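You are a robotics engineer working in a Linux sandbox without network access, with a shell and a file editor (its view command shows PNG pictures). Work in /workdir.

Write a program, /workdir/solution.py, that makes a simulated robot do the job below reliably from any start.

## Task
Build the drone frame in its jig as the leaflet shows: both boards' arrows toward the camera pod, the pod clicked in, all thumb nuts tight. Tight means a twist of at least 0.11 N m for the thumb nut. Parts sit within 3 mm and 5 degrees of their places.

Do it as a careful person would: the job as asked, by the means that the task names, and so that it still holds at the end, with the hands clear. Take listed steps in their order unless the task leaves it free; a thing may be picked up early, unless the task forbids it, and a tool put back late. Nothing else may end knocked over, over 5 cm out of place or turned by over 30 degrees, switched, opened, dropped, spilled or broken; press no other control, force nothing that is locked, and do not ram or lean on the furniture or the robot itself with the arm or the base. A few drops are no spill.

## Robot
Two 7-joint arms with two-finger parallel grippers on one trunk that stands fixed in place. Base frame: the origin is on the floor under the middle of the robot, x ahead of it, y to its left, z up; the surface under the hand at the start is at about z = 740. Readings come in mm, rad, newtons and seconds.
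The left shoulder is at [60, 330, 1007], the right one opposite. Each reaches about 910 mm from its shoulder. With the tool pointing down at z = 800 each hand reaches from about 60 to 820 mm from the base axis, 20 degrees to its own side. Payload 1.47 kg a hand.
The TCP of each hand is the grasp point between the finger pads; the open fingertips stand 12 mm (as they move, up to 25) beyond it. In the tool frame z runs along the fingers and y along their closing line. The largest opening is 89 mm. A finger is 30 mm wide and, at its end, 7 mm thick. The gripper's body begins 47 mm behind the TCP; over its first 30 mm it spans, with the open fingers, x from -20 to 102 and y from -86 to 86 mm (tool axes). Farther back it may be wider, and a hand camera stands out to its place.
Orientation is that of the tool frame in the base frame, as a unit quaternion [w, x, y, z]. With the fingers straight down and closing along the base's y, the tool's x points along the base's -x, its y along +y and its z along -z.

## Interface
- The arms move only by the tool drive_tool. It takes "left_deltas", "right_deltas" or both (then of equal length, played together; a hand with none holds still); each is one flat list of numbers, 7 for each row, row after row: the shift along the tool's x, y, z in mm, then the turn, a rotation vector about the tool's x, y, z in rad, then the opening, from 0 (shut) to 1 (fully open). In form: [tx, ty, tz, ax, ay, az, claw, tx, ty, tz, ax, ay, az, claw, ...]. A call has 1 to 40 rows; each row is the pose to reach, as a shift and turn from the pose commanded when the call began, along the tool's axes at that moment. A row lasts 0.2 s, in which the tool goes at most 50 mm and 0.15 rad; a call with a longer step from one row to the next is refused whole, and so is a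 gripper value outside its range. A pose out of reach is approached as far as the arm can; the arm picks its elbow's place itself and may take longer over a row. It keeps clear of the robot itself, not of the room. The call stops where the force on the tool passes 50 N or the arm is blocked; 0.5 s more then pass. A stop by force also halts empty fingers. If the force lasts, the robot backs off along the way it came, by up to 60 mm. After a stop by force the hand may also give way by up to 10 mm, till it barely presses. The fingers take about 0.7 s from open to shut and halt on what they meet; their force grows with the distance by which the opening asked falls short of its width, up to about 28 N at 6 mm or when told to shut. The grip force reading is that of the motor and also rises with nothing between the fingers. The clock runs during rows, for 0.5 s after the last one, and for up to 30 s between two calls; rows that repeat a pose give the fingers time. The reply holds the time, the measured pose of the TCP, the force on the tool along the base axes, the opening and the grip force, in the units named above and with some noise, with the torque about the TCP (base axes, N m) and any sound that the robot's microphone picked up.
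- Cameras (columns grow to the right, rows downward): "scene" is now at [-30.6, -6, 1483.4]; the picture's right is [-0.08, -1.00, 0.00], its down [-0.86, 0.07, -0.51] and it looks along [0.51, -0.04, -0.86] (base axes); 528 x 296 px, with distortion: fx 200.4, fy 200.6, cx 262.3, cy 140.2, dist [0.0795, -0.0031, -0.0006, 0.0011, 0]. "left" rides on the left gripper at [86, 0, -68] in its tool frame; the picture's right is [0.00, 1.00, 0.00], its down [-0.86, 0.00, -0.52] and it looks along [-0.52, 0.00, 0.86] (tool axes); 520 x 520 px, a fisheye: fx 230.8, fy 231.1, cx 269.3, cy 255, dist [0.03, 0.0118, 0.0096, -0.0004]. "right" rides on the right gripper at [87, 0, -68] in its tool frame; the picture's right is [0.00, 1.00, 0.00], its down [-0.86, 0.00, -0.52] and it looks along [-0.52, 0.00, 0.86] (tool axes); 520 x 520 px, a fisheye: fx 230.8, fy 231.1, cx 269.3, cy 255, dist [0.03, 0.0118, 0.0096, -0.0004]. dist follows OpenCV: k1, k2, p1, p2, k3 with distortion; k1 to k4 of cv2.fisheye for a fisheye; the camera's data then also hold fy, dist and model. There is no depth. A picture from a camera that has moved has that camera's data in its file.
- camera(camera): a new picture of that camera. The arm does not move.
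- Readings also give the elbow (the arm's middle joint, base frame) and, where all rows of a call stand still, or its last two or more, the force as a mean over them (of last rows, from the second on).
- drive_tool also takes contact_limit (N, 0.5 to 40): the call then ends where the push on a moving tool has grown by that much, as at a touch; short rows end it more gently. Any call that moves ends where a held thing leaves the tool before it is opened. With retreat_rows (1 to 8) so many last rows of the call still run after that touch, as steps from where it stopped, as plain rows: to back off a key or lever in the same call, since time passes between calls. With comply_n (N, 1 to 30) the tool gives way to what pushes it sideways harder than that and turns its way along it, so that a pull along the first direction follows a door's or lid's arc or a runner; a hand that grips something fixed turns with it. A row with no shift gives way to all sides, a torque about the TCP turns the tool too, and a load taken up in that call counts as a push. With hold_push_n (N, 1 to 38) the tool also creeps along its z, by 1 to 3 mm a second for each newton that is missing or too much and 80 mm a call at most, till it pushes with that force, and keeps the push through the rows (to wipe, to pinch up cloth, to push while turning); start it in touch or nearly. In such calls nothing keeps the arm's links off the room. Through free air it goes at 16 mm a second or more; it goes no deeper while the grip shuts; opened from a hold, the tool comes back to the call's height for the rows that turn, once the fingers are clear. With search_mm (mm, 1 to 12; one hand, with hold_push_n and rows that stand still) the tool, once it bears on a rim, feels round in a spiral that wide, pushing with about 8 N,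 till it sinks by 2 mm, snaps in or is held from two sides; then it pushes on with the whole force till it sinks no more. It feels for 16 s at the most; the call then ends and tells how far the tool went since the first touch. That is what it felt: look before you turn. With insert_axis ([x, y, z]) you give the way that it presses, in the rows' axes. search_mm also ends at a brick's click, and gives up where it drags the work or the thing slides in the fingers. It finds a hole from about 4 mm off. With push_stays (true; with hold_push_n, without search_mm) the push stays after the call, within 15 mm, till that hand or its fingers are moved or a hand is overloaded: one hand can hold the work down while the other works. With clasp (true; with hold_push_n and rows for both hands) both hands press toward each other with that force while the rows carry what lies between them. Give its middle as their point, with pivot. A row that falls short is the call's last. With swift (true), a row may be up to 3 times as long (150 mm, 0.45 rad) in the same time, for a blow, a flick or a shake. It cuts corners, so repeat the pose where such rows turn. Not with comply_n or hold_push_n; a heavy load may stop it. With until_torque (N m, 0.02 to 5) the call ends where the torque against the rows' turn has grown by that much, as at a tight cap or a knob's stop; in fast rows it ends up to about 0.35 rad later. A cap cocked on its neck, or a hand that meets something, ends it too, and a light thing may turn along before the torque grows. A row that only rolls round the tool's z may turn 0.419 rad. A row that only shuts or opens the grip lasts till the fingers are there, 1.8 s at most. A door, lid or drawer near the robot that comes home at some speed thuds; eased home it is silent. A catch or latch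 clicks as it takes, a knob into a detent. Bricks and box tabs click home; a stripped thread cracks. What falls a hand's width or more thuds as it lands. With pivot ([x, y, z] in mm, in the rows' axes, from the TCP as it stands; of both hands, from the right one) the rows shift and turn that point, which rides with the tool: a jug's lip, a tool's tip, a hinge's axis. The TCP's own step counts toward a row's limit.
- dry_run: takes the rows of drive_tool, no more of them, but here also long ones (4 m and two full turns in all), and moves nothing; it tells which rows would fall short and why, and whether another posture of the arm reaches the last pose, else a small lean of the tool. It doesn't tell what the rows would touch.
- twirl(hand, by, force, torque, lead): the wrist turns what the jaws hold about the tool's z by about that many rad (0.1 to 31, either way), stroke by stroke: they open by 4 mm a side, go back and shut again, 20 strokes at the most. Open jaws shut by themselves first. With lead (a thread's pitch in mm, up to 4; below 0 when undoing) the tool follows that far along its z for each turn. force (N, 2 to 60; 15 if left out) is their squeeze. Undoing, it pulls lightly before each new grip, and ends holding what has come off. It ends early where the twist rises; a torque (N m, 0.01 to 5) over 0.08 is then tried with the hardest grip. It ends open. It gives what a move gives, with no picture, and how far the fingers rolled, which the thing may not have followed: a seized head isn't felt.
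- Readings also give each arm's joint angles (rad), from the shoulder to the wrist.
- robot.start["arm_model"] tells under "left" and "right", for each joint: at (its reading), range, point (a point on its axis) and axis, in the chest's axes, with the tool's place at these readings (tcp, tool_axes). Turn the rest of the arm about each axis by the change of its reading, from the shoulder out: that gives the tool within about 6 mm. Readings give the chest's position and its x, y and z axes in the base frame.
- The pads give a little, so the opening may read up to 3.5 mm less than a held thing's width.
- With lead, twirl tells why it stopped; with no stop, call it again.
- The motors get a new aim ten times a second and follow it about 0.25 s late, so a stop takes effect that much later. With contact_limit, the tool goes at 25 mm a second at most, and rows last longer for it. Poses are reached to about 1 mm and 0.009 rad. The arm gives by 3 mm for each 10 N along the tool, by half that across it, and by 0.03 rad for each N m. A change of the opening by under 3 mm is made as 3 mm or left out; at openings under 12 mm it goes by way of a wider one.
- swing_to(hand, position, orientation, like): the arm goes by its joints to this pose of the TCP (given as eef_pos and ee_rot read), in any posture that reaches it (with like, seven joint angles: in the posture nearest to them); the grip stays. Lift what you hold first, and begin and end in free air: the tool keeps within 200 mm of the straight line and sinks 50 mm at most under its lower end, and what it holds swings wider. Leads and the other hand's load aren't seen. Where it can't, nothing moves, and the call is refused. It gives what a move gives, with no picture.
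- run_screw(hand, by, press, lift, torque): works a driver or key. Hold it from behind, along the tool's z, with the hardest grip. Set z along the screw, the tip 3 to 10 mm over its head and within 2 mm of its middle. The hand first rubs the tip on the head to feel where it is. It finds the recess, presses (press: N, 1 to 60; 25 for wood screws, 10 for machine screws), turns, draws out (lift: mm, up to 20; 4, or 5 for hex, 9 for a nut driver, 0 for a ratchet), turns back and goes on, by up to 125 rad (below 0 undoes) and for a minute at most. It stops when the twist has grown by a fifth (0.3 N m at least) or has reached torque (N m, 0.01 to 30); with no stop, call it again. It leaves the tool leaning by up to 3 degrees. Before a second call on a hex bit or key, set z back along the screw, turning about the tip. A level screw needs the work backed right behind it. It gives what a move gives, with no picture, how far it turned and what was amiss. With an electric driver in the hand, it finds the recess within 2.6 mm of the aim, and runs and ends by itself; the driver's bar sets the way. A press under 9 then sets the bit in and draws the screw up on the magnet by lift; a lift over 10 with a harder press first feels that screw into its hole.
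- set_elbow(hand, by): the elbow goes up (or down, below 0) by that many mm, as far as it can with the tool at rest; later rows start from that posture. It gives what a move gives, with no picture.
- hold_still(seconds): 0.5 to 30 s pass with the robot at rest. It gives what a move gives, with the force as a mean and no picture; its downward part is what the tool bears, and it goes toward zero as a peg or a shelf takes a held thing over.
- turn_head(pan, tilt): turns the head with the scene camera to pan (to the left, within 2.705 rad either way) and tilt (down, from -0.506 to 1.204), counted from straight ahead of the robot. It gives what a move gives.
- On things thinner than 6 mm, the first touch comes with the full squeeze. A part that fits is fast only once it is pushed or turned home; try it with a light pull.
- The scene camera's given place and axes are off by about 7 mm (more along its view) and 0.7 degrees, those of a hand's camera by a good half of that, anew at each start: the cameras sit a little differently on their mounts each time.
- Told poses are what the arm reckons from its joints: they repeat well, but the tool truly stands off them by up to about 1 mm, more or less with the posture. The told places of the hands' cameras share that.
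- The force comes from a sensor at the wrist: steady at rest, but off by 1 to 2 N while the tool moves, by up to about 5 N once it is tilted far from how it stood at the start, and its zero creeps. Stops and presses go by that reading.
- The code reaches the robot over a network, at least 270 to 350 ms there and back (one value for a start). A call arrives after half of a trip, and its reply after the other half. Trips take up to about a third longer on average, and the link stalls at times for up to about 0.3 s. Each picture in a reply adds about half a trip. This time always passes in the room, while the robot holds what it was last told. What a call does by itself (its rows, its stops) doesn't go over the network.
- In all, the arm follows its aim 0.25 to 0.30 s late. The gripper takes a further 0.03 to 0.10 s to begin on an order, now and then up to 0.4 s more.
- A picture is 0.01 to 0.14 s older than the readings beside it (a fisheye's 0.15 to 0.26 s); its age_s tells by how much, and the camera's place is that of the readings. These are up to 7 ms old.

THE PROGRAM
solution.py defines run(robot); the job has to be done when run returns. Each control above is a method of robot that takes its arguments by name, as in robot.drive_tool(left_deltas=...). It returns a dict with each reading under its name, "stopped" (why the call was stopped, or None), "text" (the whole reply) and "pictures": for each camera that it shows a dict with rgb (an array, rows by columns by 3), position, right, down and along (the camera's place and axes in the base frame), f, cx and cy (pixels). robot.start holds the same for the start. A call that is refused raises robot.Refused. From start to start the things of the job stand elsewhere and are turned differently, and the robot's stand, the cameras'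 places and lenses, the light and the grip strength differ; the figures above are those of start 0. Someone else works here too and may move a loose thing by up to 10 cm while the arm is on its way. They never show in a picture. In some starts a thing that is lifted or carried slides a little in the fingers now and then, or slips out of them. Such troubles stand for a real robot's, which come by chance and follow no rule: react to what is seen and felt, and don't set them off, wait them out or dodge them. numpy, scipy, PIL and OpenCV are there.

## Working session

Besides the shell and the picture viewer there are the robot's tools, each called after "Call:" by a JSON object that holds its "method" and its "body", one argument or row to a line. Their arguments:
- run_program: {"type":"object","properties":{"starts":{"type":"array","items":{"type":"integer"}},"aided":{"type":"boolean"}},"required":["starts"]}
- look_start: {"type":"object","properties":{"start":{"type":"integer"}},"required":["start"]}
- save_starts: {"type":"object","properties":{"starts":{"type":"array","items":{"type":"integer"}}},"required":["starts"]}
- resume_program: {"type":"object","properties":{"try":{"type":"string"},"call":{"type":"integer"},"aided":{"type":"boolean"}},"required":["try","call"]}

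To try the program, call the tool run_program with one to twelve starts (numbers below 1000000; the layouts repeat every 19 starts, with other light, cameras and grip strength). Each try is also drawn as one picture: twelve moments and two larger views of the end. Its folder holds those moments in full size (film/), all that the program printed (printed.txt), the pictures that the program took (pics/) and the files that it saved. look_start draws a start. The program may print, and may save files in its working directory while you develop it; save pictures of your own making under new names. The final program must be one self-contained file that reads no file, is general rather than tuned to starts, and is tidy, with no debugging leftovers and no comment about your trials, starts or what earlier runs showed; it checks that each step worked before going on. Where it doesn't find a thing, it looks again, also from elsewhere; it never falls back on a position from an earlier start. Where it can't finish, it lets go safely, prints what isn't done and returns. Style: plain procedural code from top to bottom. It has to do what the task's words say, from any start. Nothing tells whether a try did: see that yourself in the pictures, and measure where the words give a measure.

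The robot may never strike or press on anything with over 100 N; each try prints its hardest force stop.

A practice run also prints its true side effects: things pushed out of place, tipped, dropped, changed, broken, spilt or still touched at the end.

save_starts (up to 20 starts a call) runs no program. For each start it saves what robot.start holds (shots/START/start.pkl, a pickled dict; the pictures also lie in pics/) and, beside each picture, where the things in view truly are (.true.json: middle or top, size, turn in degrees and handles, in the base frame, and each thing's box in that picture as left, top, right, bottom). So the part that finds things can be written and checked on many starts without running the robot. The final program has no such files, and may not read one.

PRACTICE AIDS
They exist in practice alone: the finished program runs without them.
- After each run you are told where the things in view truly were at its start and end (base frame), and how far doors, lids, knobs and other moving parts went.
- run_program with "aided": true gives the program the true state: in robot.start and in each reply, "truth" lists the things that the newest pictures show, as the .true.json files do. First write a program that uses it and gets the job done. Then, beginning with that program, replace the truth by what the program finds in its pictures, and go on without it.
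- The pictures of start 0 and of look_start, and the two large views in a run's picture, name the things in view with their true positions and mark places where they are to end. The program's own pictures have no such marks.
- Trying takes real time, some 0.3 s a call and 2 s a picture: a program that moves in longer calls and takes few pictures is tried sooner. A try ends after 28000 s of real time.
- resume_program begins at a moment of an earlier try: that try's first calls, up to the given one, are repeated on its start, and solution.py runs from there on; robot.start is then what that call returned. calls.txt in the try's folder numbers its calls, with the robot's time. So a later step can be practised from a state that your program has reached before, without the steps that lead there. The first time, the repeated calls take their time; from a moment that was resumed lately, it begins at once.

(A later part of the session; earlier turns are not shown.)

```bash
cd /workdir; mkdir -p dev; cat > dev/base0.py <<'E'
import numpy as np, cv2, time, pickle
from scipy.spatial.transform import Rotation as Rot
S = {}
def qR(q):
    return Rot.from_quat([q[1], q[2], q[3], q[0]]).as_matrix()
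def Rq(R):
    q = Rot.from_matrix(R).as_quat()
    return [float(q[3]), float(q[0]), float(q[1]), float(q[2])]
def down(yaw=0.0, pitch=0.0):
    return Rot.from_euler('z', yaw, degrees=True).as_matrix() @ Rot.from_euler('y', -pitch, degrees=True).as_matrix() @ np.diag([-1.0, 1.0, -1.0])
def init(robot):
    S['robot'] = robot
    S['last'] = robot.start
    for h in ('left', 'right'):
        S[h] = dict(p=np.array(robot.start[h + '_eef_pos'], float), R=qR(robot.start[h + '_ee_rot']), claw=min(1.0, robot.start[h + '_gripper_width'] / 88.7))
def meas(h):
    r = S['last']
    return np.array(r[h + '_eef_pos'], float), qR(r[h + '_ee_rot'])
def move(h, p=None, R=None, claw=None, step=40.0, hold=0, **kw):
    c = S[h]
    p = c['p'] if p is None else np.array(p, float)
    R = c['R'] if R is None else R
    claw = c['claw'] if claw is None else claw
    d = c['R'].T @ (p - c['p'])
    w = Rot.from_matrix(c['R'].T @ R).as_rotvec()
    n = int(max(1, np.ceil(np.linalg.norm(d) / step), np.ceil(np.linalg.norm(w) / 0.14)))
    rows = [list(d * i / n) + list(w * i / n) + [claw] for i in range(1, n + 1)]
    rows += [rows[-1]] * hold
    r = S['robot'].drive_tool(**{h + '_deltas': [float(v) for row in rows for v in row]}, **kw)
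    S['last'] = r
    c['claw'] = claw
    if r['stopped']:
        c['p'], c['R'] = meas(h)
    else:
        c['p'], c['R'] = p, R
    return r
def snap(h, name=None):
    r = S['robot'].camera(camera=h)
    return r['pictures'][h]
def cam_pose(pos, R):
    return np.array(pos, float) - R @ np.array([86.5, 0, -68.0])
E
cat dev/base0.py > solution.py; cat >> solution.py <<'E'
def run(robot):
    init(robot)
    t=time.time()
    r = move('left', [400, 300, 1000], down(0))
    print(r['text']); print(r.keys(), r['pictures'].keys())
    r = move('right', [560, -30, 960], down(0, 30))
    print(r['text'])
    r = robot.camera(camera='right'); print(r['text']); print(r.keys())
    r = move('right', [660, 0, 920], down(0, 40))
    snap('right')
    r = move('right', [480, 0, 900], down(0, 0))
    snap('right')
    r = move('right', [440, 0, 840], down(0, 0))
    snap('right')
    r = move('right', [480, 0, 840], down(0, -25))
    snap('right')
    r = move('right', [400, -240, 830], down(0, 0))
    snap('right')
    r = move('left', [400, 270, 840], down(0, 0))
    snap('left')
    r = move('left', [530, 270, 840], down(0, 0))
    snap('left')
    print(time.time()-t)
E
```

```text
(no output)
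```

Call:
{"method": "run_program", "body": {
  "starts": [0],
  "aided": true
}}

```text
start 0: the program ran to its end; ended at 23 s after 17 calls; force stops 0; side effects: none; picture: runs/003_start0/film.png
truly, at the start (base frame, mm): motor arm middle [459.0, 372.0, 772.0], turned 0.0 degrees; motor arm middle [459.0, 314.0, 772.0], turned 0.0 degrees; motor arm middle [586.0, 238.0, 759.0], turned -73.0 degrees; motor arm middle [459.0, 198.0, 772.0], turned 0.0 degrees; middle plate middle [318.0, 215.0, 755.0], turned -90.0 degrees; top plate middle [318.0, 332.0, 756.0], turned -90.0 degrees; speed controller middle [318.0, -210.0, 757.0], turned -90.0 degrees; flight controller middle [318.0, -292.0, 757.0], turned -90.0 degrees; spacer middle [554.0, -316.0, 754.0], turned -164.0 degrees; spacer middle [508.0, -143.0, 754.0], turned -92.0 degrees; spacer middle [587.0, -167.0, 754.0], turned -20.0 degrees; spacer middle [607.0, -214.0, 754.0], turned -113.0 degrees; thumb nut middle [255.0, -242.0, 745.0], turned -139.0 degrees; thumb nut middle [405.0, -145.0, 745.0], turned -20.0 degrees; thumb nut middle [420.0, -277.0, 751.0], turned 47.0 degrees; thumb nut middle [406.0, -342.0, 751.0], turned -34.0 degrees
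truly, at the end (base frame, mm): motor arm middle [459.0, 372.0, 772.0], turned 0.0 degrees; motor arm middle [459.0, 314.0, 772.0], turned 0.0 degrees; motor arm middle [586.0, 238.0, 759.0], turned -73.0 degrees; motor arm middle [459.0, 198.0, 772.0], turned 0.0 degrees; middle plate middle [318.0, 215.0, 755.0], turned -90.0 degrees; top plate middle [318.0, 332.0, 756.0], turned -90.0 degrees; speed controller middle [318.0, -210.0, 757.0], turned -90.0 degrees; flight controller middle [318.0, -292.0, 757.0], turned -90.0 degrees; spacer middle [554.0, -316.0, 754.0], turned -164.0 degrees; spacer middle [587.0, -167.0, 754.0], turned -20.0 degrees; spacer middle [607.0, -214.0, 754.0], turned -113.0 degrees; thumb nut middle [255.0, -242.0, 745.0], turned -139.0 degrees; thumb nut middle [405.0, -145.0, 745.0], turned -20.0 degrees; thumb nut middle [420.0, -277.0, 751.0], turned 47.0 degrees; thumb nut middle [406.0, -342.0, 751.0], turned -34.0 degrees; camera pod middle [386.0, -219.0, 766.0], turned 113.0 degrees
t: 2.7
left_eef_pos: [399.7, 300.0, 999.6]
left_ee_rot: [0.0, 0.0, 1.0, 0.0]
left_contact_force: [-0.1, -0.1, -0.2]
left_ft_torque: [0.03, -0.02, 0.0]
left_gripper_width: 88.7
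left_grip_force: 0.0
left_joint angles: [0.658, -0.524, -0.478, 2.377, -0.244, 1.248, -2.826]
left_elbow: [-9.0, 413.9, 1284.0]
right_eef_pos: [559.1, -336.7, 1019.8]
right_ee_rot: [0.001, 0.0, 1.0, 0.0]
right_contact_force: [0.3, -0.3, 0.0]
right_ft_torque: [0.05, 0.04, 0.0]
right_gripper_width: 88.7
right_grip_force: 0.0
right_joint angles: [1.85, -0.623, -1.51, 1.768, -0.628, 1.443, -2.698]
right_elbow: [156.9, -477.0, 1246.9]
left joints allow a turn about the tool's z of: [1.222, -6.283]
chest position: [0.1, -0.0, 1006.9]
chest axes: [[1.0, 0.0, 0.0], [0.0, 1.0, 0.0], [0.0, 0.0, 1.0]]
head pan, tilt: [-0.084, 1.033]
dict_keys(['stopped', 'text', 't', 'left_eef_pos', 'left_ee_rot', 'left_contact_force', 'left_ft_torque', 'left_gripper_width', 'left_grip_force', 'left_joint angles', 'left_elbow', 'right_eef_pos', 'right_ee_rot', 'right_contact_force', 'right_ft_torque', 'right_gripper_width', 'right_grip_force', 'right_joint angles', 'right_elbow', "left joints allow a turn about the tool's z of", 'chest position', 'chest axes', 'head pan, tilt', 'truth', 'pictures']) dict_keys([])
t: 5.2
left_eef_pos: [400.0, 299.7, 999.6]
left_ee_rot: [0.0, 0.0, 1.0, 0.0]
left_contact_force: [0.0, 0.1, -0.1]
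left_ft_torque: [0.0, -0.01, 0.01]
left_gripper_width: 88.7
left_grip_force: 0.0
left_joint angles: [0.658, -0.524, -0.478, 2.377, -0.244, 1.248, -2.824]
left_elbow: [-9.0, 413.9, 1284.0]
right_eef_pos: [560.1, -30.2, 959.0]
right_ee_rot: [0.258, 0.001, 0.966, -0.002]
right_contact_force: [-0.3, 0.8, -0.6]
right_ft_torque: [-0.07, -0.1, -0.08]
right_gripper_width: 88.7
right_grip_force: 0.1
right_joint angles: [2.621, -0.387, -1.89, 2.005, -1.012, 0.812, -1.854]
right_elbow: [194.0, -349.1, 1271.9]
right joints allow a turn about the tool's z of: [5.061, -1.222]
chest position: [0.2, 0.1, 1006.9]
chest axes: [[1.0, 0.0, -0.0001], [0.0, 1.0, -0.0001], [0.0001, 0.0001, 1.0]]
head pan, tilt: [-0.084, 1.033]
taken
dict_keys(['stopped', 'text', 'taken', 'truth', 'pictures'])
32.740596771240234
```

```bash
cd /workdir; ls -R runs/003_start0; cat runs/003_start0/calls.txt; python3 -c "
import cv2
for n in sorted(__import__('glob').glob('runs/003_start0/pics/*.png')): print(n)
"
```

```text
runs/003_start0:
calls.txt
film
film.png
pics
printed.txt
solution.py

runs/003_start0/film:
00_0s.png
01_0s.png
02_5s.png
03_5s.png
04_12s.png
05_12s.png
06_17s.png
07_17s.png
08_22s.png
09_22s.png
10_23s.png
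11_23s.png

runs/003_start0/pics:
000_left.json
000_left.png
000_right.json
000_right.png
000_scene.json
000_scene.png
004_right.json
004_right.png
006_right.json
006_right.png
008_right.json
008_right.png
011_right.json
011_right.png
013_right.json
013_right.png
015_right.json
015_right.png
018_left.json
018_left.png
021_left.json
021_left.png
1 2.7 s drive_tool
2 5.2 s drive_tool
3 5.5 s camera
4 7.3 s drive_tool
5 7.7 s camera
6 9.8 s drive_tool
7 10.1 s camera
8 11.6 s drive_tool
9 11.9 s camera
10 13.8 s drive_tool
11 14.1 s camera
12 16.6 s drive_tool
13 16.9 s camera
14 18.9 s drive_tool
15 19.3 s camera
16 22.0 s drive_tool
17 22.3 s camera
runs/003_start0/pics/000_left.png
runs/003_start0/pics/000_right.png
runs/003_start0/pics/000_scene.png
runs/003_start0/pics/004_right.png
runs/003_start0/pics/006_right.png
runs/003_start0/pics/008_right.png
runs/003_start0/pics/011_right.png
runs/003_start0/pics/013_right.png
runs/003_start0/pics/015_right.png
runs/003_start0/pics/018_left.png
runs/003_start0/pics/021_left.png
```

View /workdir/runs/003_start0/film.png

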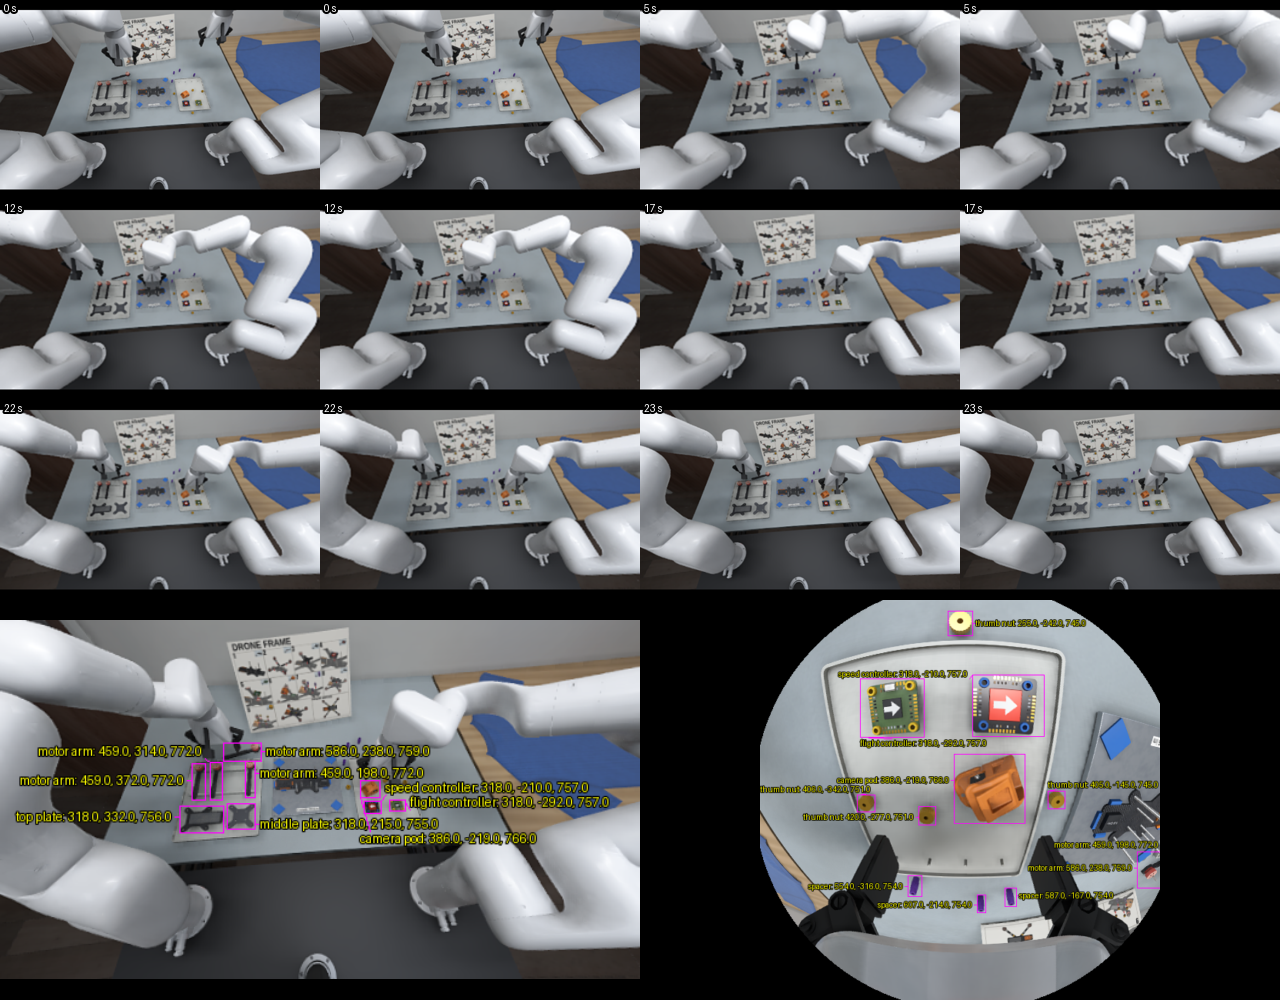

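```bash
cd /workdir; cat > dev/view.py <<'E'
import sys, cv2, numpy as np
# usage: view.py out scale cols files...   (file may have :x0,y0,x1,y1 crop and :r for 180 rotate)
out, sc, cols = sys.argv[1], float(sys.argv[2]), int(sys.argv[3])
ims=[]
for f in sys.argv[4:]:
    parts=f.split(':')
    im=cv2.imread(parts[0])
    for p in parts[1:]:
        if p=='r': im=im[::-1,::-1]
        else:
            x0,y0,x1,y1=map(int,p.split(',')); im=im[y0:y1,x0:x1]
    im=cv2.resize(im,None,fx=sc,fy=sc,interpolation=cv2.INTER_CUBIC if sc>1 else cv2.INTER_AREA)
    cv2.putText(im,parts[0].split('/')[-1][:-4],(3,14),0,0.45,(0,255,255),1)
    ims.append(im)
H=max(i.shape[0] for i in ims); W=max(i.shape[1] for i in ims)
ims=[np.pad(i,((0,H-i.shape[0]),(0,W-i.shape[1]),(0,0))) for i in ims]
while len(ims)%cols: ims.append(ims[0]*0)
cv2.imwrite(out,np.vstack([np.hstack(ims[i:i+cols]) for i in range(0,len(ims),cols)]))
E
P=runs/003_start0/pics; python3 dev/view.py tmp/a.png 1.6 2 $P/004_right.png:r $P/006_right.png:r; python3 dev/view.py tmp/b.png 1.6 2 $P/008_right.png $P/011_right.png $P/013_right.png $P/015_right.png
```

```text
(no output)
```

View /workdir/tmp/a.png

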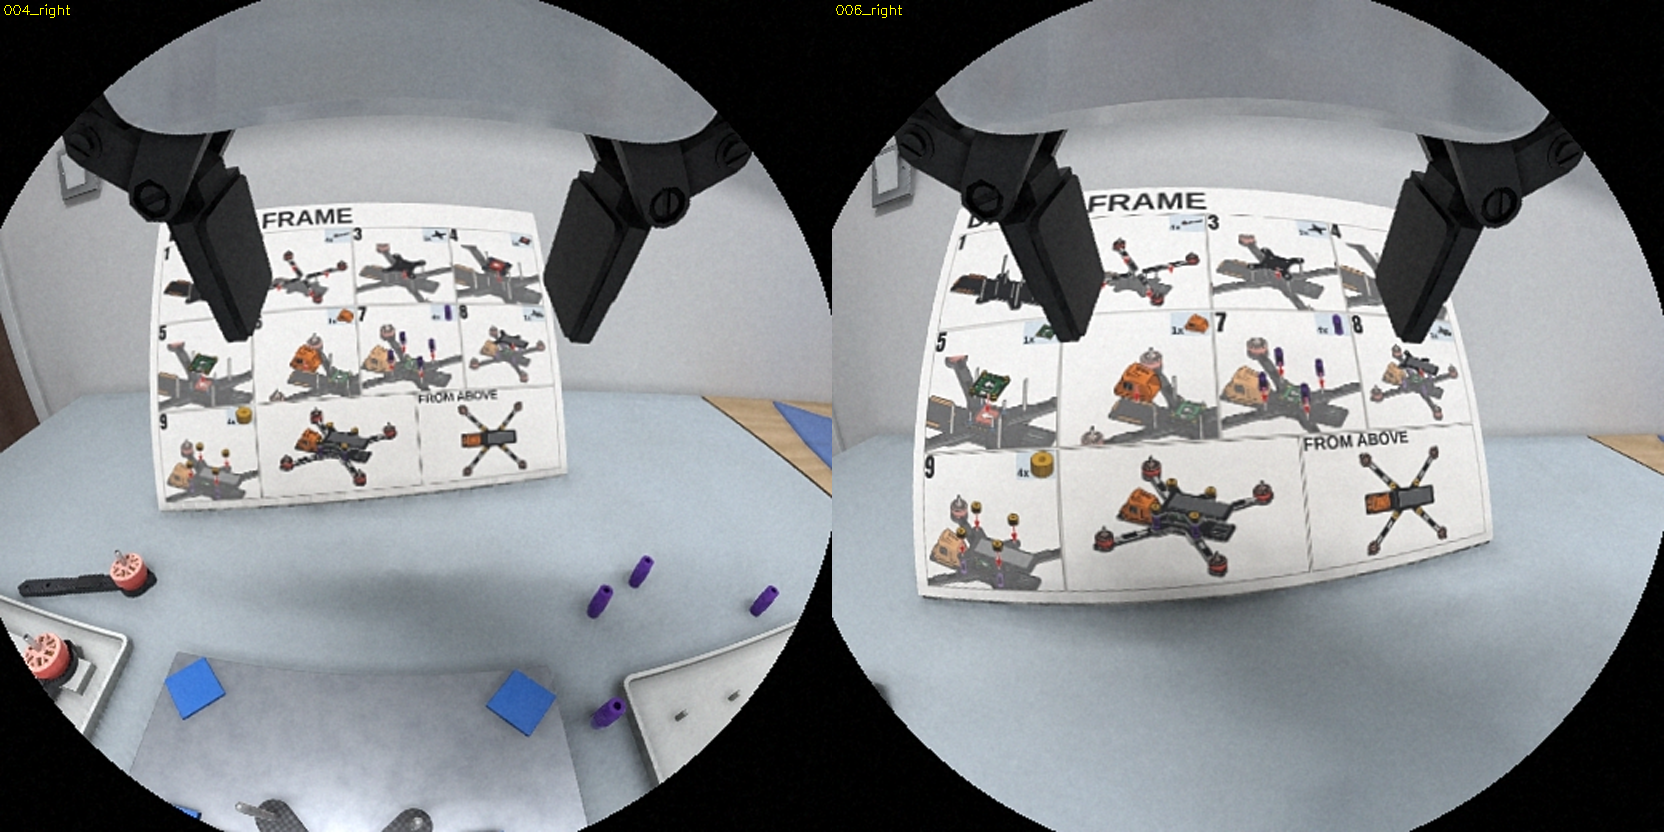

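View /workdir/tmp/b.png

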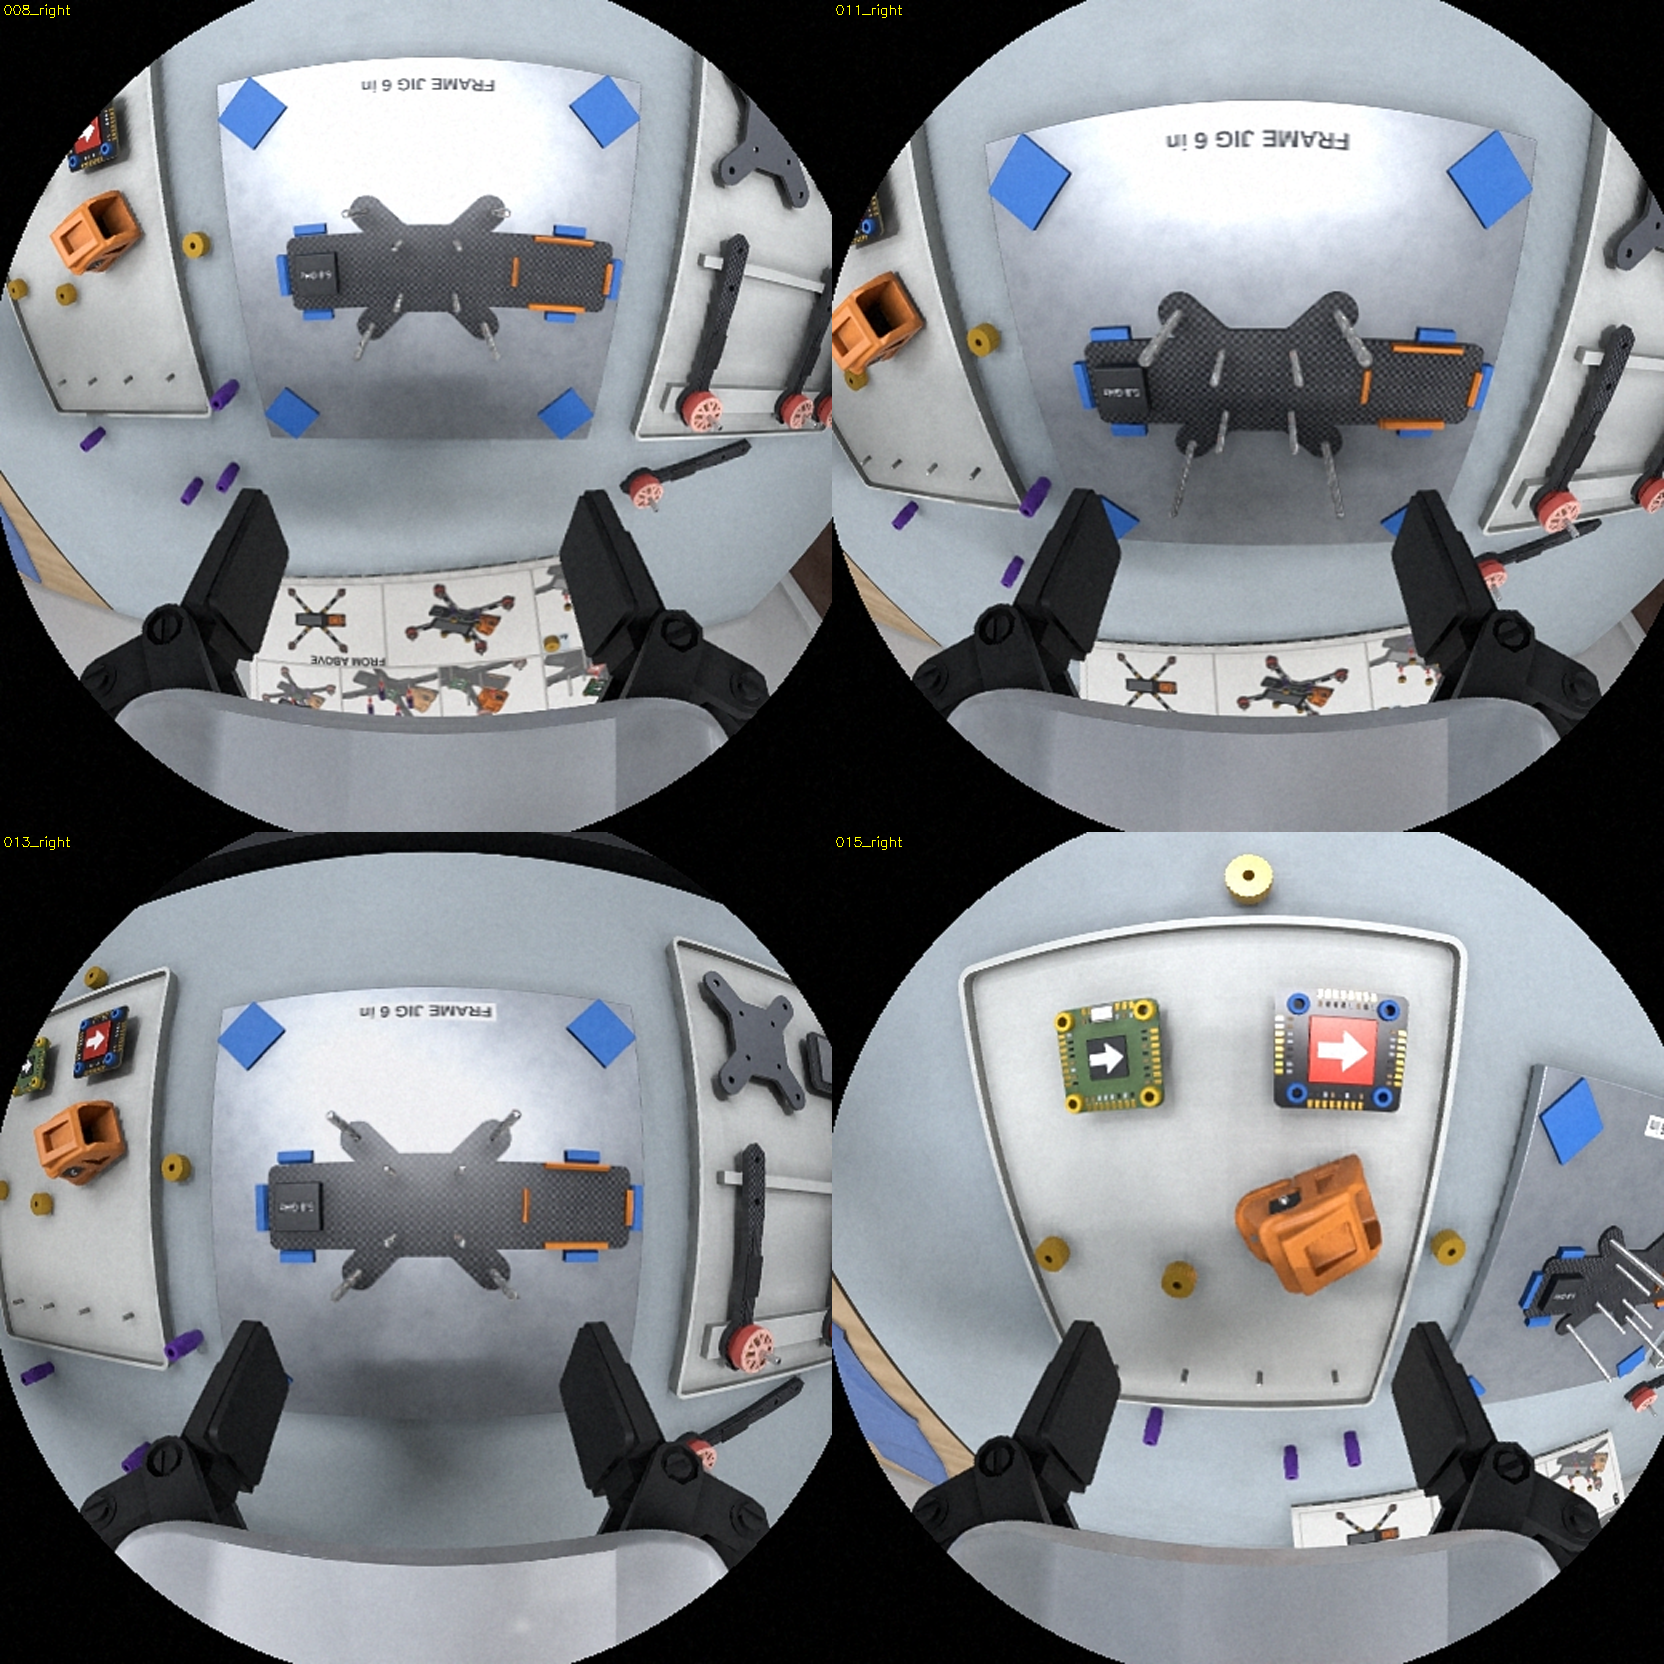

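```bash
cd /workdir; P=runs/003_start0/pics; python3 dev/view.py tmp/a.png 1.6 2 $P/018_left.png $P/021_left.png
```

```text
(no output)
```

View /workdir/tmp/a.png

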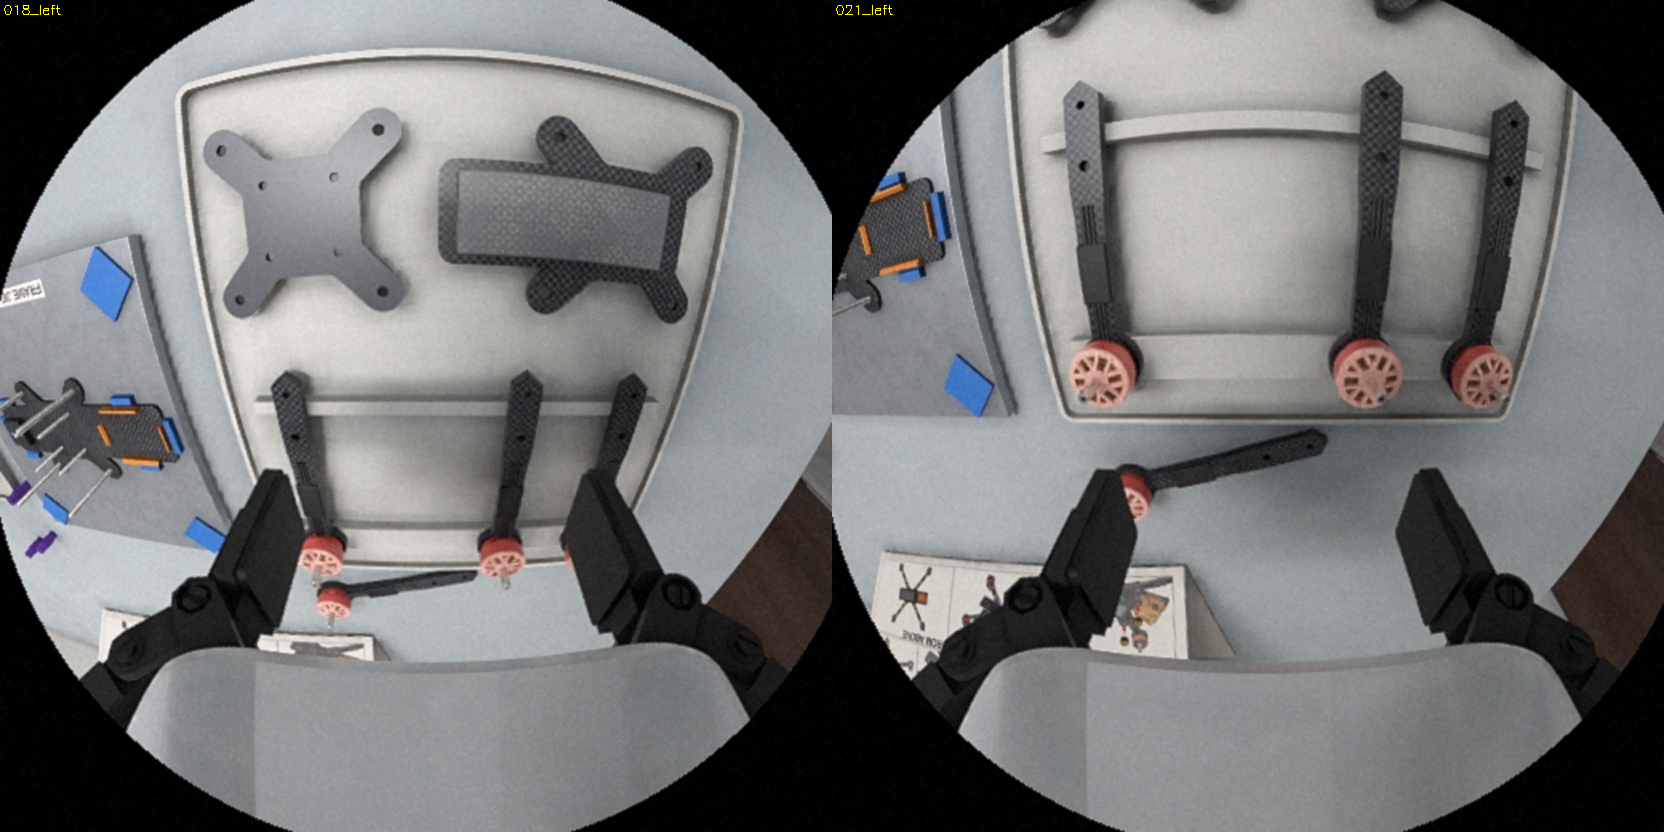

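```bash
cd /workdir; cat > dev/geo.py <<'E'
import numpy as np, cv2, json
def load(path):
    path=path.replace('.png','')
    d=json.load(open(path+'.json')); d['rgb']=cv2.imread(path+'.png')[:,:,::-1].copy()
    return d
def cam_of(p):
    M=np.array([p['right'],p['down'],p['along']],float).T
    u,_,vt=np.linalg.svd(M)
    return dict(o=np.array(p['position'],float),R=u@vt,f=np.array([p['f'],p['fy']]),c=np.array([p['cx'],p['cy']]),k=np.array(p['dist'],float),rgb=p['rgb'])
def project(c,P):
    q=(np.asarray(P,float)-c['o'])@c['R']
    r=np.hypot(q[...,0],q[...,1])+1e-9
    t=np.arctan2(r,q[...,2]); t2=t*t; k=c['k']
    td=t*(1+t2*(k[0]+t2*(k[1]+t2*(k[2]+t2*k[3]))))
    return q[...,:2]*(td/r)[...,None]*c['f']+c['c']
def rays(c,uv):
    m=(np.asarray(uv,float)-c['c'])/c['f']
    td=np.linalg.norm(m,axis=-1)+1e-9; t=td.copy(); k=c['k']
    for _ in range(12):
        t2=t*t; t=td/(1+t2*(k[0]+t2*(k[1]+t2*(k[2]+t2*k[3]))))
    q=np.concatenate([m*(np.sin(t)/td)[...,None],np.cos(t)[...,None]],-1)
    return q@c['R'].T
def onplane(c,uv,z):
    d=rays(c,uv); return c['o']+d*((z-c['o'][2])/d[...,2])[...,None]
def tri(cs,uvs):
    A=np.zeros((3,3));b=np.zeros(3)
    for c,uv in zip(cs,uvs):
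        d=rays(c,uv); M=np.eye(3)-np.outer(d,d); A+=M; b+=M@c['o']
    return np.linalg.solve(A,b)
def ortho(c,o,ex,ey,w,h,s):
    # picture right = ex, picture down = ey, centre o, w x h mm, s mm per px
    u=(np.arange(int(w/s))-(int(w/s)-1)/2)*s; v=(np.arange(int(h/s))-(int(h/s)-1)/2)*s
    P=np.array(o,float)+u[None,:,None]*np.array(ex,float)+v[:,None,None]*np.array(ey,float)
    uv=project(c,P).astype(np.float32)
    return cv2.remap(c['rgb'],uv[...,0],uv[...,1],cv2.INTER_CUBIC)
E
python3 - <<'E'
import sys; sys.path.insert(0,'dev')
from geo import *
P='runs/003_start0/pics/'
a=cam_of(load(P+'004_right')); b=cam_of(load(P+'006_right'))
def r(u,v,off=0): return [519-(u-off)/1.6,519-v/1.6]
for pa,pb in [((160,510),(918,596)),((567,473),(1492,541)),((352,230),(1206,216))]:
    print(tri([a,b],[r(*pa),r(*pb,832)]))
c=cam_of(load(P+'008_right'))
for uv in [(252,112),(603,110),(292,412),(565,412),(428,272)]:
    print(onplane(c,np.array(uv)/1.6,750))
E
```

```text
[674.05428973 196.48546718 757.09235314]
[ 749.91665938 -211.51731931  748.66783359]
[841.07422374  17.85598368 981.35100354]
[ 330.09492803 -103.91647181  750.        ]
[329.45416557  94.57324413 750.        ]
[ 529.0536908  -102.95073371  750.        ]
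[528.13524418  95.06262024 750.        ]
[432.52148389  -3.81001913 750.        ]
```

```bash
cd /workdir; cat dev/base0.py > solution.py; cat >> solution.py <<'E'
def look(h, target, dist, yaw, pitch, claw=None):
    R = down(yaw, pitch)
    along = R @ np.array([-0.52, 0, 0.856])
    o = np.array(target, float) - along * dist
    p = cam_pose(o, R)
    r = move(h, p, R, claw=claw, hold=1)
    print(h, np.round(p, 1), yaw, pitch, r['stopped'], r[h + '_eef_pos'], r[h + '_joint angles'])
    return snap(h)
def run(robot):
    init(robot)
    move('right', [450, -400, 1000], down(0))
    J = np.array([430, 0, 760.0])
    for yaw, pitch, d in [(0, -15, 170), (45, 0, 170), (90, -20, 160), (135, 0, 170), (180, -20, 160), (225, 0, 170), (270, -10, 160)]:
        look('left', J, d, yaw, pitch)
    move('left', [430, 100, 950], down(180))
    move('left', [430, 200, 950], down(90))
    move('left', [430, 250, 950], down(0))
    look('left', [318, 215, 756], 120, 0, -25)
    look('left', [318, 332, 756], 130, 0, -25)
    look('left', [318, 270, 756], 150, 0, 15)
    look('left', [459, 198, 756], 125, 0, -15)
    look('left', [459, 198, 756], 150, 90, 10)
    look('left', [586, 238, 746], 130, 20, 0)
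    move('left', [430, 350, 950], down(0))
    look('right', [318, -250, 760], 115, 0, -25)
    for yaw in (0, -90, -180, -270):
        move('right', [386, -219, 880], down(yaw))
        look('right', [386, -219, 765], 140, yaw, 10)
    move('right', [386, -219, 900], down(-180))
    move('right', [386, -219, 900], down(-90))
    move('right', [386, -219, 900], down(0))
    look('right', [560, -200, 750], 130, 0, 0)
    for w in (1.0, 0.6, 0.3, 0.0):
        move('right', [620, -60, 790], down(0), claw=w, hold=3)
        snap('right')
        r = move('right', [620, -60, 740], step=5, contact_limit=3)
        print(w, r['text'])
    move('right', [620, -60, 850], down(0), claw=1)
    look('right', [770, 60, 870], 150, 0, 25)
    look('right', [750, -20, 800], 150, 0, 25)
E
```

```text
(no output)
```

Call:
{"method": "run_program", "body": {
  "starts": [0],
  "aided": true
}}

```text
start 0: the program ran to its end; ended at 112 s after 67 calls; force stops 0; side effects: none; picture: runs/004_start0/film.png
truly, at the start (base frame, mm): motor arm middle [459.0, 372.0, 772.0], turned 0.0 degrees; motor arm middle [459.0, 314.0, 772.0], turned 0.0 degrees; motor arm middle [586.0, 238.0, 759.0], turned -73.0 degrees; motor arm middle [459.0, 198.0, 772.0], turned 0.0 degrees; middle plate middle [318.0, 215.0, 755.0], turned -90.0 degrees; top plate middle [318.0, 332.0, 756.0], turned -90.0 degrees; speed controller middle [318.0, -210.0, 757.0], turned -90.0 degrees; flight controller middle [318.0, -292.0, 757.0], turned -90.0 degrees; spacer middle [554.0, -316.0, 754.0], turned -164.0 degrees; spacer middle [508.0, -143.0, 754.0], turned -92.0 degrees; spacer middle [587.0, -167.0, 754.0], turned -20.0 degrees; spacer middle [607.0, -214.0, 754.0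], turned -113.0 degrees; thumb nut middle [255.0, -242.0, 745.0], turned -139.0 degrees; thumb nut middle [405.0, -145.0, 745.0], turned -20.0 degrees; thumb nut middle [420.0, -277.0, 751.0], turned 47.0 degrees; thumb nut middle [406.0, -342.0, 751.0], turned -34.0 degrees
truly, at the end (base frame, mm): motor arm middle [459.0, 372.0, 772.0], turned 0.0 degrees; motor arm middle [459.0, 314.0, 772.0], turned 0.0 degrees; motor arm middle [589.0, 238.0, 759.0], turned -73.0 degrees; motor arm middle [459.0, 198.0, 772.0], turned 0.0 degrees; middle plate middle [318.0, 215.0, 755.0], turned -90.0 degrees; top plate middle [318.0, 332.0, 756.0], turned -90.0 degrees; speed controller middle [318.0, -210.0, 757.0], turned -90.0 degrees; flight controller middle [318.0, -292.0, 757.0], turned -90.0 degrees; spacer middle [587.0, -167.0, 754.0], turned -20.0 degrees; spacer middle [607.0, -214.0, 754.0], turned -113.0 degrees; camera pod middle [386.0, -225.0, 766.0], turned 122.0 degrees; frame leaflet middle [815.0, 17.0, 873.0], turned -81.0 degrees; large kit tray middle [400.0, 285.0, 747.0], turned -90.0 degrees; bottom plate middle [430.0, 14.0, 776.0], turned -90.0 degrees; frame jig middle [430.0, 0.0, 747.0], turned -90.0 degrees; hardware tray middle [400.0, -262.0, 748.0], turned -90.0 degrees
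e tool's z of: [5.236, -0.873]
chest position: [0.1, -0.0, 1006.9]
chest axes: [[1.0, 0.0, 0.0], [0.0, 1.0, 0.0], [0.0, 0.0, 1.0]]
head pan, tilt: [-0.084, 1.033]
stopped in row 7 (right hand): the force on the tool changed by as much as was asked; the commanded pose now lies on the row's line, as far along as the tool got
0.3 t: 101.5
left_eef_pos: [429.5, 350.1, 949.7]
left_ee_rot: [0.0, -0.001, 1.0, 0.0]
left_contact_force: [0.3, -0.2, -0.2]
left_ft_torque: [0.02, 0.03, 0.0]
left_gripper_width: 88.7
left_grip_force: 0.1
left_joint angles: [1.463, -1.126, -1.119, 2.325, -0.948, 1.564, -2.395]
left_elbow: [78.9, 588.0, 1154.1]
right_eef_pos: [619.8, -60.1, 765.6]
right_ee_rot: [0.0, -0.003, 1.0, 0.001]
right_contact_force: [-0.2, 0.1, 0.4]
right_ft_torque: [-0.01, 0.01, 0.0]
right_gripper_width: 26.7
right_grip_force: 0.1
right_joint angles: [2.831, -1.197, -1.977, 1.471, -1.133, 1.234, -2.14]
right_elbow: [342.1, -370.0, 1094.9]
right joints allow a turn about the tool's z of: [5.236, -0.873]
chest position: [0.1, -0.0, 1006.9]
chest axes: [[1.0, 0.0, 0.0], [0.0, 1.0, 0.0], [0.0, 0.0, 1.0]]
head pan, tilt: [-0.084, 1.033]
stopped in row 7 (right hand): the force on the tool changed by as much as was asked; the commanded pose now lies on the row's line, as far along as the tool got
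0.0 t: 106.0
left_eef_pos: [429.5, 350.2, 949.7]
left_ee_rot: [0.0, -0.001, 1.0, 0.0]
left_contact_force: [0.4, -0.2, 0.0]
left_ft_torque: [0.02, 0.05, 0.0]
left_gripper_width: 88.7
left_grip_force: 0.0
left_joint angles: [1.463, -1.126, -1.119, 2.325, -0.948, 1.564, -2.395]
left_elbow: [78.9, 588.0, 1154.1]
right_eef_pos: [619.8, -60.1, 764.9]
right_ee_rot: [0.0, 0.002, 1.0, 0.001]
right_contact_force: [-0.1, -0.3, 0.7]
right_ft_torque: [0.01, 0.02, 0.0]
right_gripper_width: 0.0
right_grip_force: 22.0
right_joint angles: [2.831, -1.203, -1.974, 1.47, -1.138, 1.236, -2.129]
right_elbow: [341.9, -369.9, 1092.9]
right joints allow a turn about the tool's z of: [5.236, -0.873]
chest position: [0.1, -0.0, 1006.9]
chest axes: [[1.0, 0.0, 0.0], [0.0, 1.0, 0.0], [0.0, 0.0, 1.0]]
head pan, tilt: [-0.084, 1.033]
stopped in row 7 (right hand): the force on the tool changed by as much as was asked; the commanded pose now lies on the row's line, as far along as the tool got
right [752.2  60.  928.3] 0 25 None [697.4, 6.8, 895.7] [3.06, -1.367, -1.536, 1.072, -1.614, 1.56, -2.15]
right [732.2 -20.  858.3] 0 25 None [663.2, -72.3, 829.6] [2.691, -1.422, -1.578, 1.543, -1.646, 1.456, -2.035]
```

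```bash
cd /workdir; grep -E "^(left|right) \[|^[01]\.[0-9] t|right_eef_pos|right_gripper_w|right_contact" runs/004_start0/printed.txt | cut -c1-170; ls runs/004_start0/pics/*.png | xargs -n1 basename | tr '\n' ' '
```

```text
left [448.2   0.  835.4] 0 -15 None [447.9, -0.4, 835.3] [0.831, 0.45, -0.216, 1.82, 0.276, 1.112, -2.667]
left [428.7  -1.3 837.5] 45 0 None [428.3, -1.6, 838.0] [1.1, 0.278, -0.379, 2.112, 0.145, 0.777, -1.726]
left [430.   26.7 823.7] 90 -20 None [430.1, 26.9, 823.2] [0.955, 0.183, -0.333, 2.339, 0.716, 0.532, -1.541]
left [431.3  -1.3 837.5] 135 0 None [431.2, -1.6, 838.2] [1.285, 0.312, -0.579, 2.1, 0.241, 0.791, -0.227]
left [403.3   0.  823.7] 180 -20 None [403.1, -0.0, 823.8] [1.822, 0.26, -0.984, 2.426, -0.134, 0.342, 0.997]
left [431.3   1.3 837.5] 225 0 None [431.0, 0.6, 838.1] [1.543, 0.386, -0.859, 2.101, 0.401, 0.819, 1.229]
left [430.  -15.2 827.3] 270 -10 None [430.1, -15.3, 827.2] [1.662, 0.632, -0.983, 1.92, 0.457, 1.021, 2.042]
left [354.5 215.  777.3] 0 -25 None [353.9, 214.7, 777.4] [2.018, -1.223, -1.66, 2.335, -0.967, 1.463, -2.058]
left [353.4 332.  787.2] 0 -25 None [352.5, 331.4, 787.3] [1.674, -1.204, -1.6, 2.386, -0.998, 1.576, -2.309]
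left [310.6 270.  816.5] 0 15 None [310.2, 269.5, 816.9] [1.168, -1.33, -1.232, 3.063, -1.461, 1.244, -1.983]
left [489.9 198.  788.1] 0 -15 None [489.5, 197.2, 787.9] [2.258, -1.22, -1.703, 1.972, -1.061, 1.461, -2.155]
left [459.  195.9 817. ] 90 10 None [458.8, 195.8, 817.1] [2.187, -0.789, -1.682, 2.265, -1.044, 1.194, -0.443]
left [603.8 244.5 789.3] 20 0 None [603.2, 243.9, 789.2] [2.279, -1.152, -1.81, 1.817, -1.201, 1.253, -1.951]
right [ 355.1 -250.   776.3] 0 -25 None [358.2, -246.1, 782.3] [1.977, -0.698, -1.778, 2.416, -0.609, 1.127, -2.433]
right [ 390.5 -219.   818.4] 0 10 None [390.4, -218.9, 818.7] [1.487, -0.517, -1.255, 2.731, -0.991, 0.648, -2.075]
right [ 386.  -223.5  818.4] -90 10 None [386.3, -223.5, 818.4] [1.347, -0.168, -0.972, 2.613, -0.447, 0.742, -0.834]
right [ 381.5 -219.   818.4] -180 10 None [381.4, -219.2, 818.3] [1.171, -0.072, -0.869, 2.546, -0.002, 0.808, 0.309]
right [ 386.  -214.5  818.4] -270 10 None [385.7, -214.3, 818.3] [0.969, -0.204, -0.724, 2.721, 0.066, 0.534, 1.77]
right [ 578.9 -200.   793.3] 0 0 None [578.8, -200.4, 792.4] [2.361, -1.014, -1.883, 1.887, -1.087, 1.148, -2.231]
1.0 t: 92.5
right_eef_pos: [620.3, -60.3, 752.8]
right_contact_force: [0.3, 0.1, 0.8]
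right_gripper_width: 88.7
0.6 t: 97.0
right_eef_pos: [620.2, -59.6, 762.8]
right_contact_force: [-0.2, -0.3, 0.5]
right_gripper_width: 53.6
0.3 t: 101.5
right_eef_pos: [619.8, -60.1, 765.6]
right_contact_force: [-0.2, 0.1, 0.4]
right_gripper_width: 26.7
0.0 t: 106.0
right_eef_pos: [619.8, -60.1, 764.9]
right_contact_force: [-0.1, -0.3, 0.7]
right_gripper_width: 0.0
right [752.2  60.  928.3] 0 25 None [697.4, 6.8, 895.7] [3.06, -1.367, -1.536, 1.072, -1.614, 1.56, -2.15]
right [732.2 -20.  858.3] 0 25 None [663.2, -72.3, 829.6] [2.691, -1.422, -1.578, 1.543, -1.646, 1.456, -2.035]
000_left.png 000_right.png 000_scene.png 003_left.png 006_left.png 008_left.png 011_left.png 013_left.png 016_left.png 018_left.png 025_left.png 027_left.png 030_left.png 032_left.png 035_left.png 037_left.png 041_right.png 045_right.png 049_right.png 053_right.png 057_right.png 064_right.png 067_right.png 070_right.png 074_right.png 078_right.png 083_right.png 085_right.png 
```

```bash
cd /workdir; P=runs/004_start0/pics; python3 dev/view.py tmp/a.png 1.5 3 $P/045_right.png:90,40,450,400 $P/049_right.png:90,40,450,400 $P/053_right.png:90,40,450,400 $P/057_right.png:90,40,450,400 $P/064_right.png:90,40,450,400 $P/074_right.png:90,140,450,500;  python3 dev/view.py tmp/b.png 1.5 2 $P/083_right.png:r $P/085_right.png:r
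```

```text
(no output)
```

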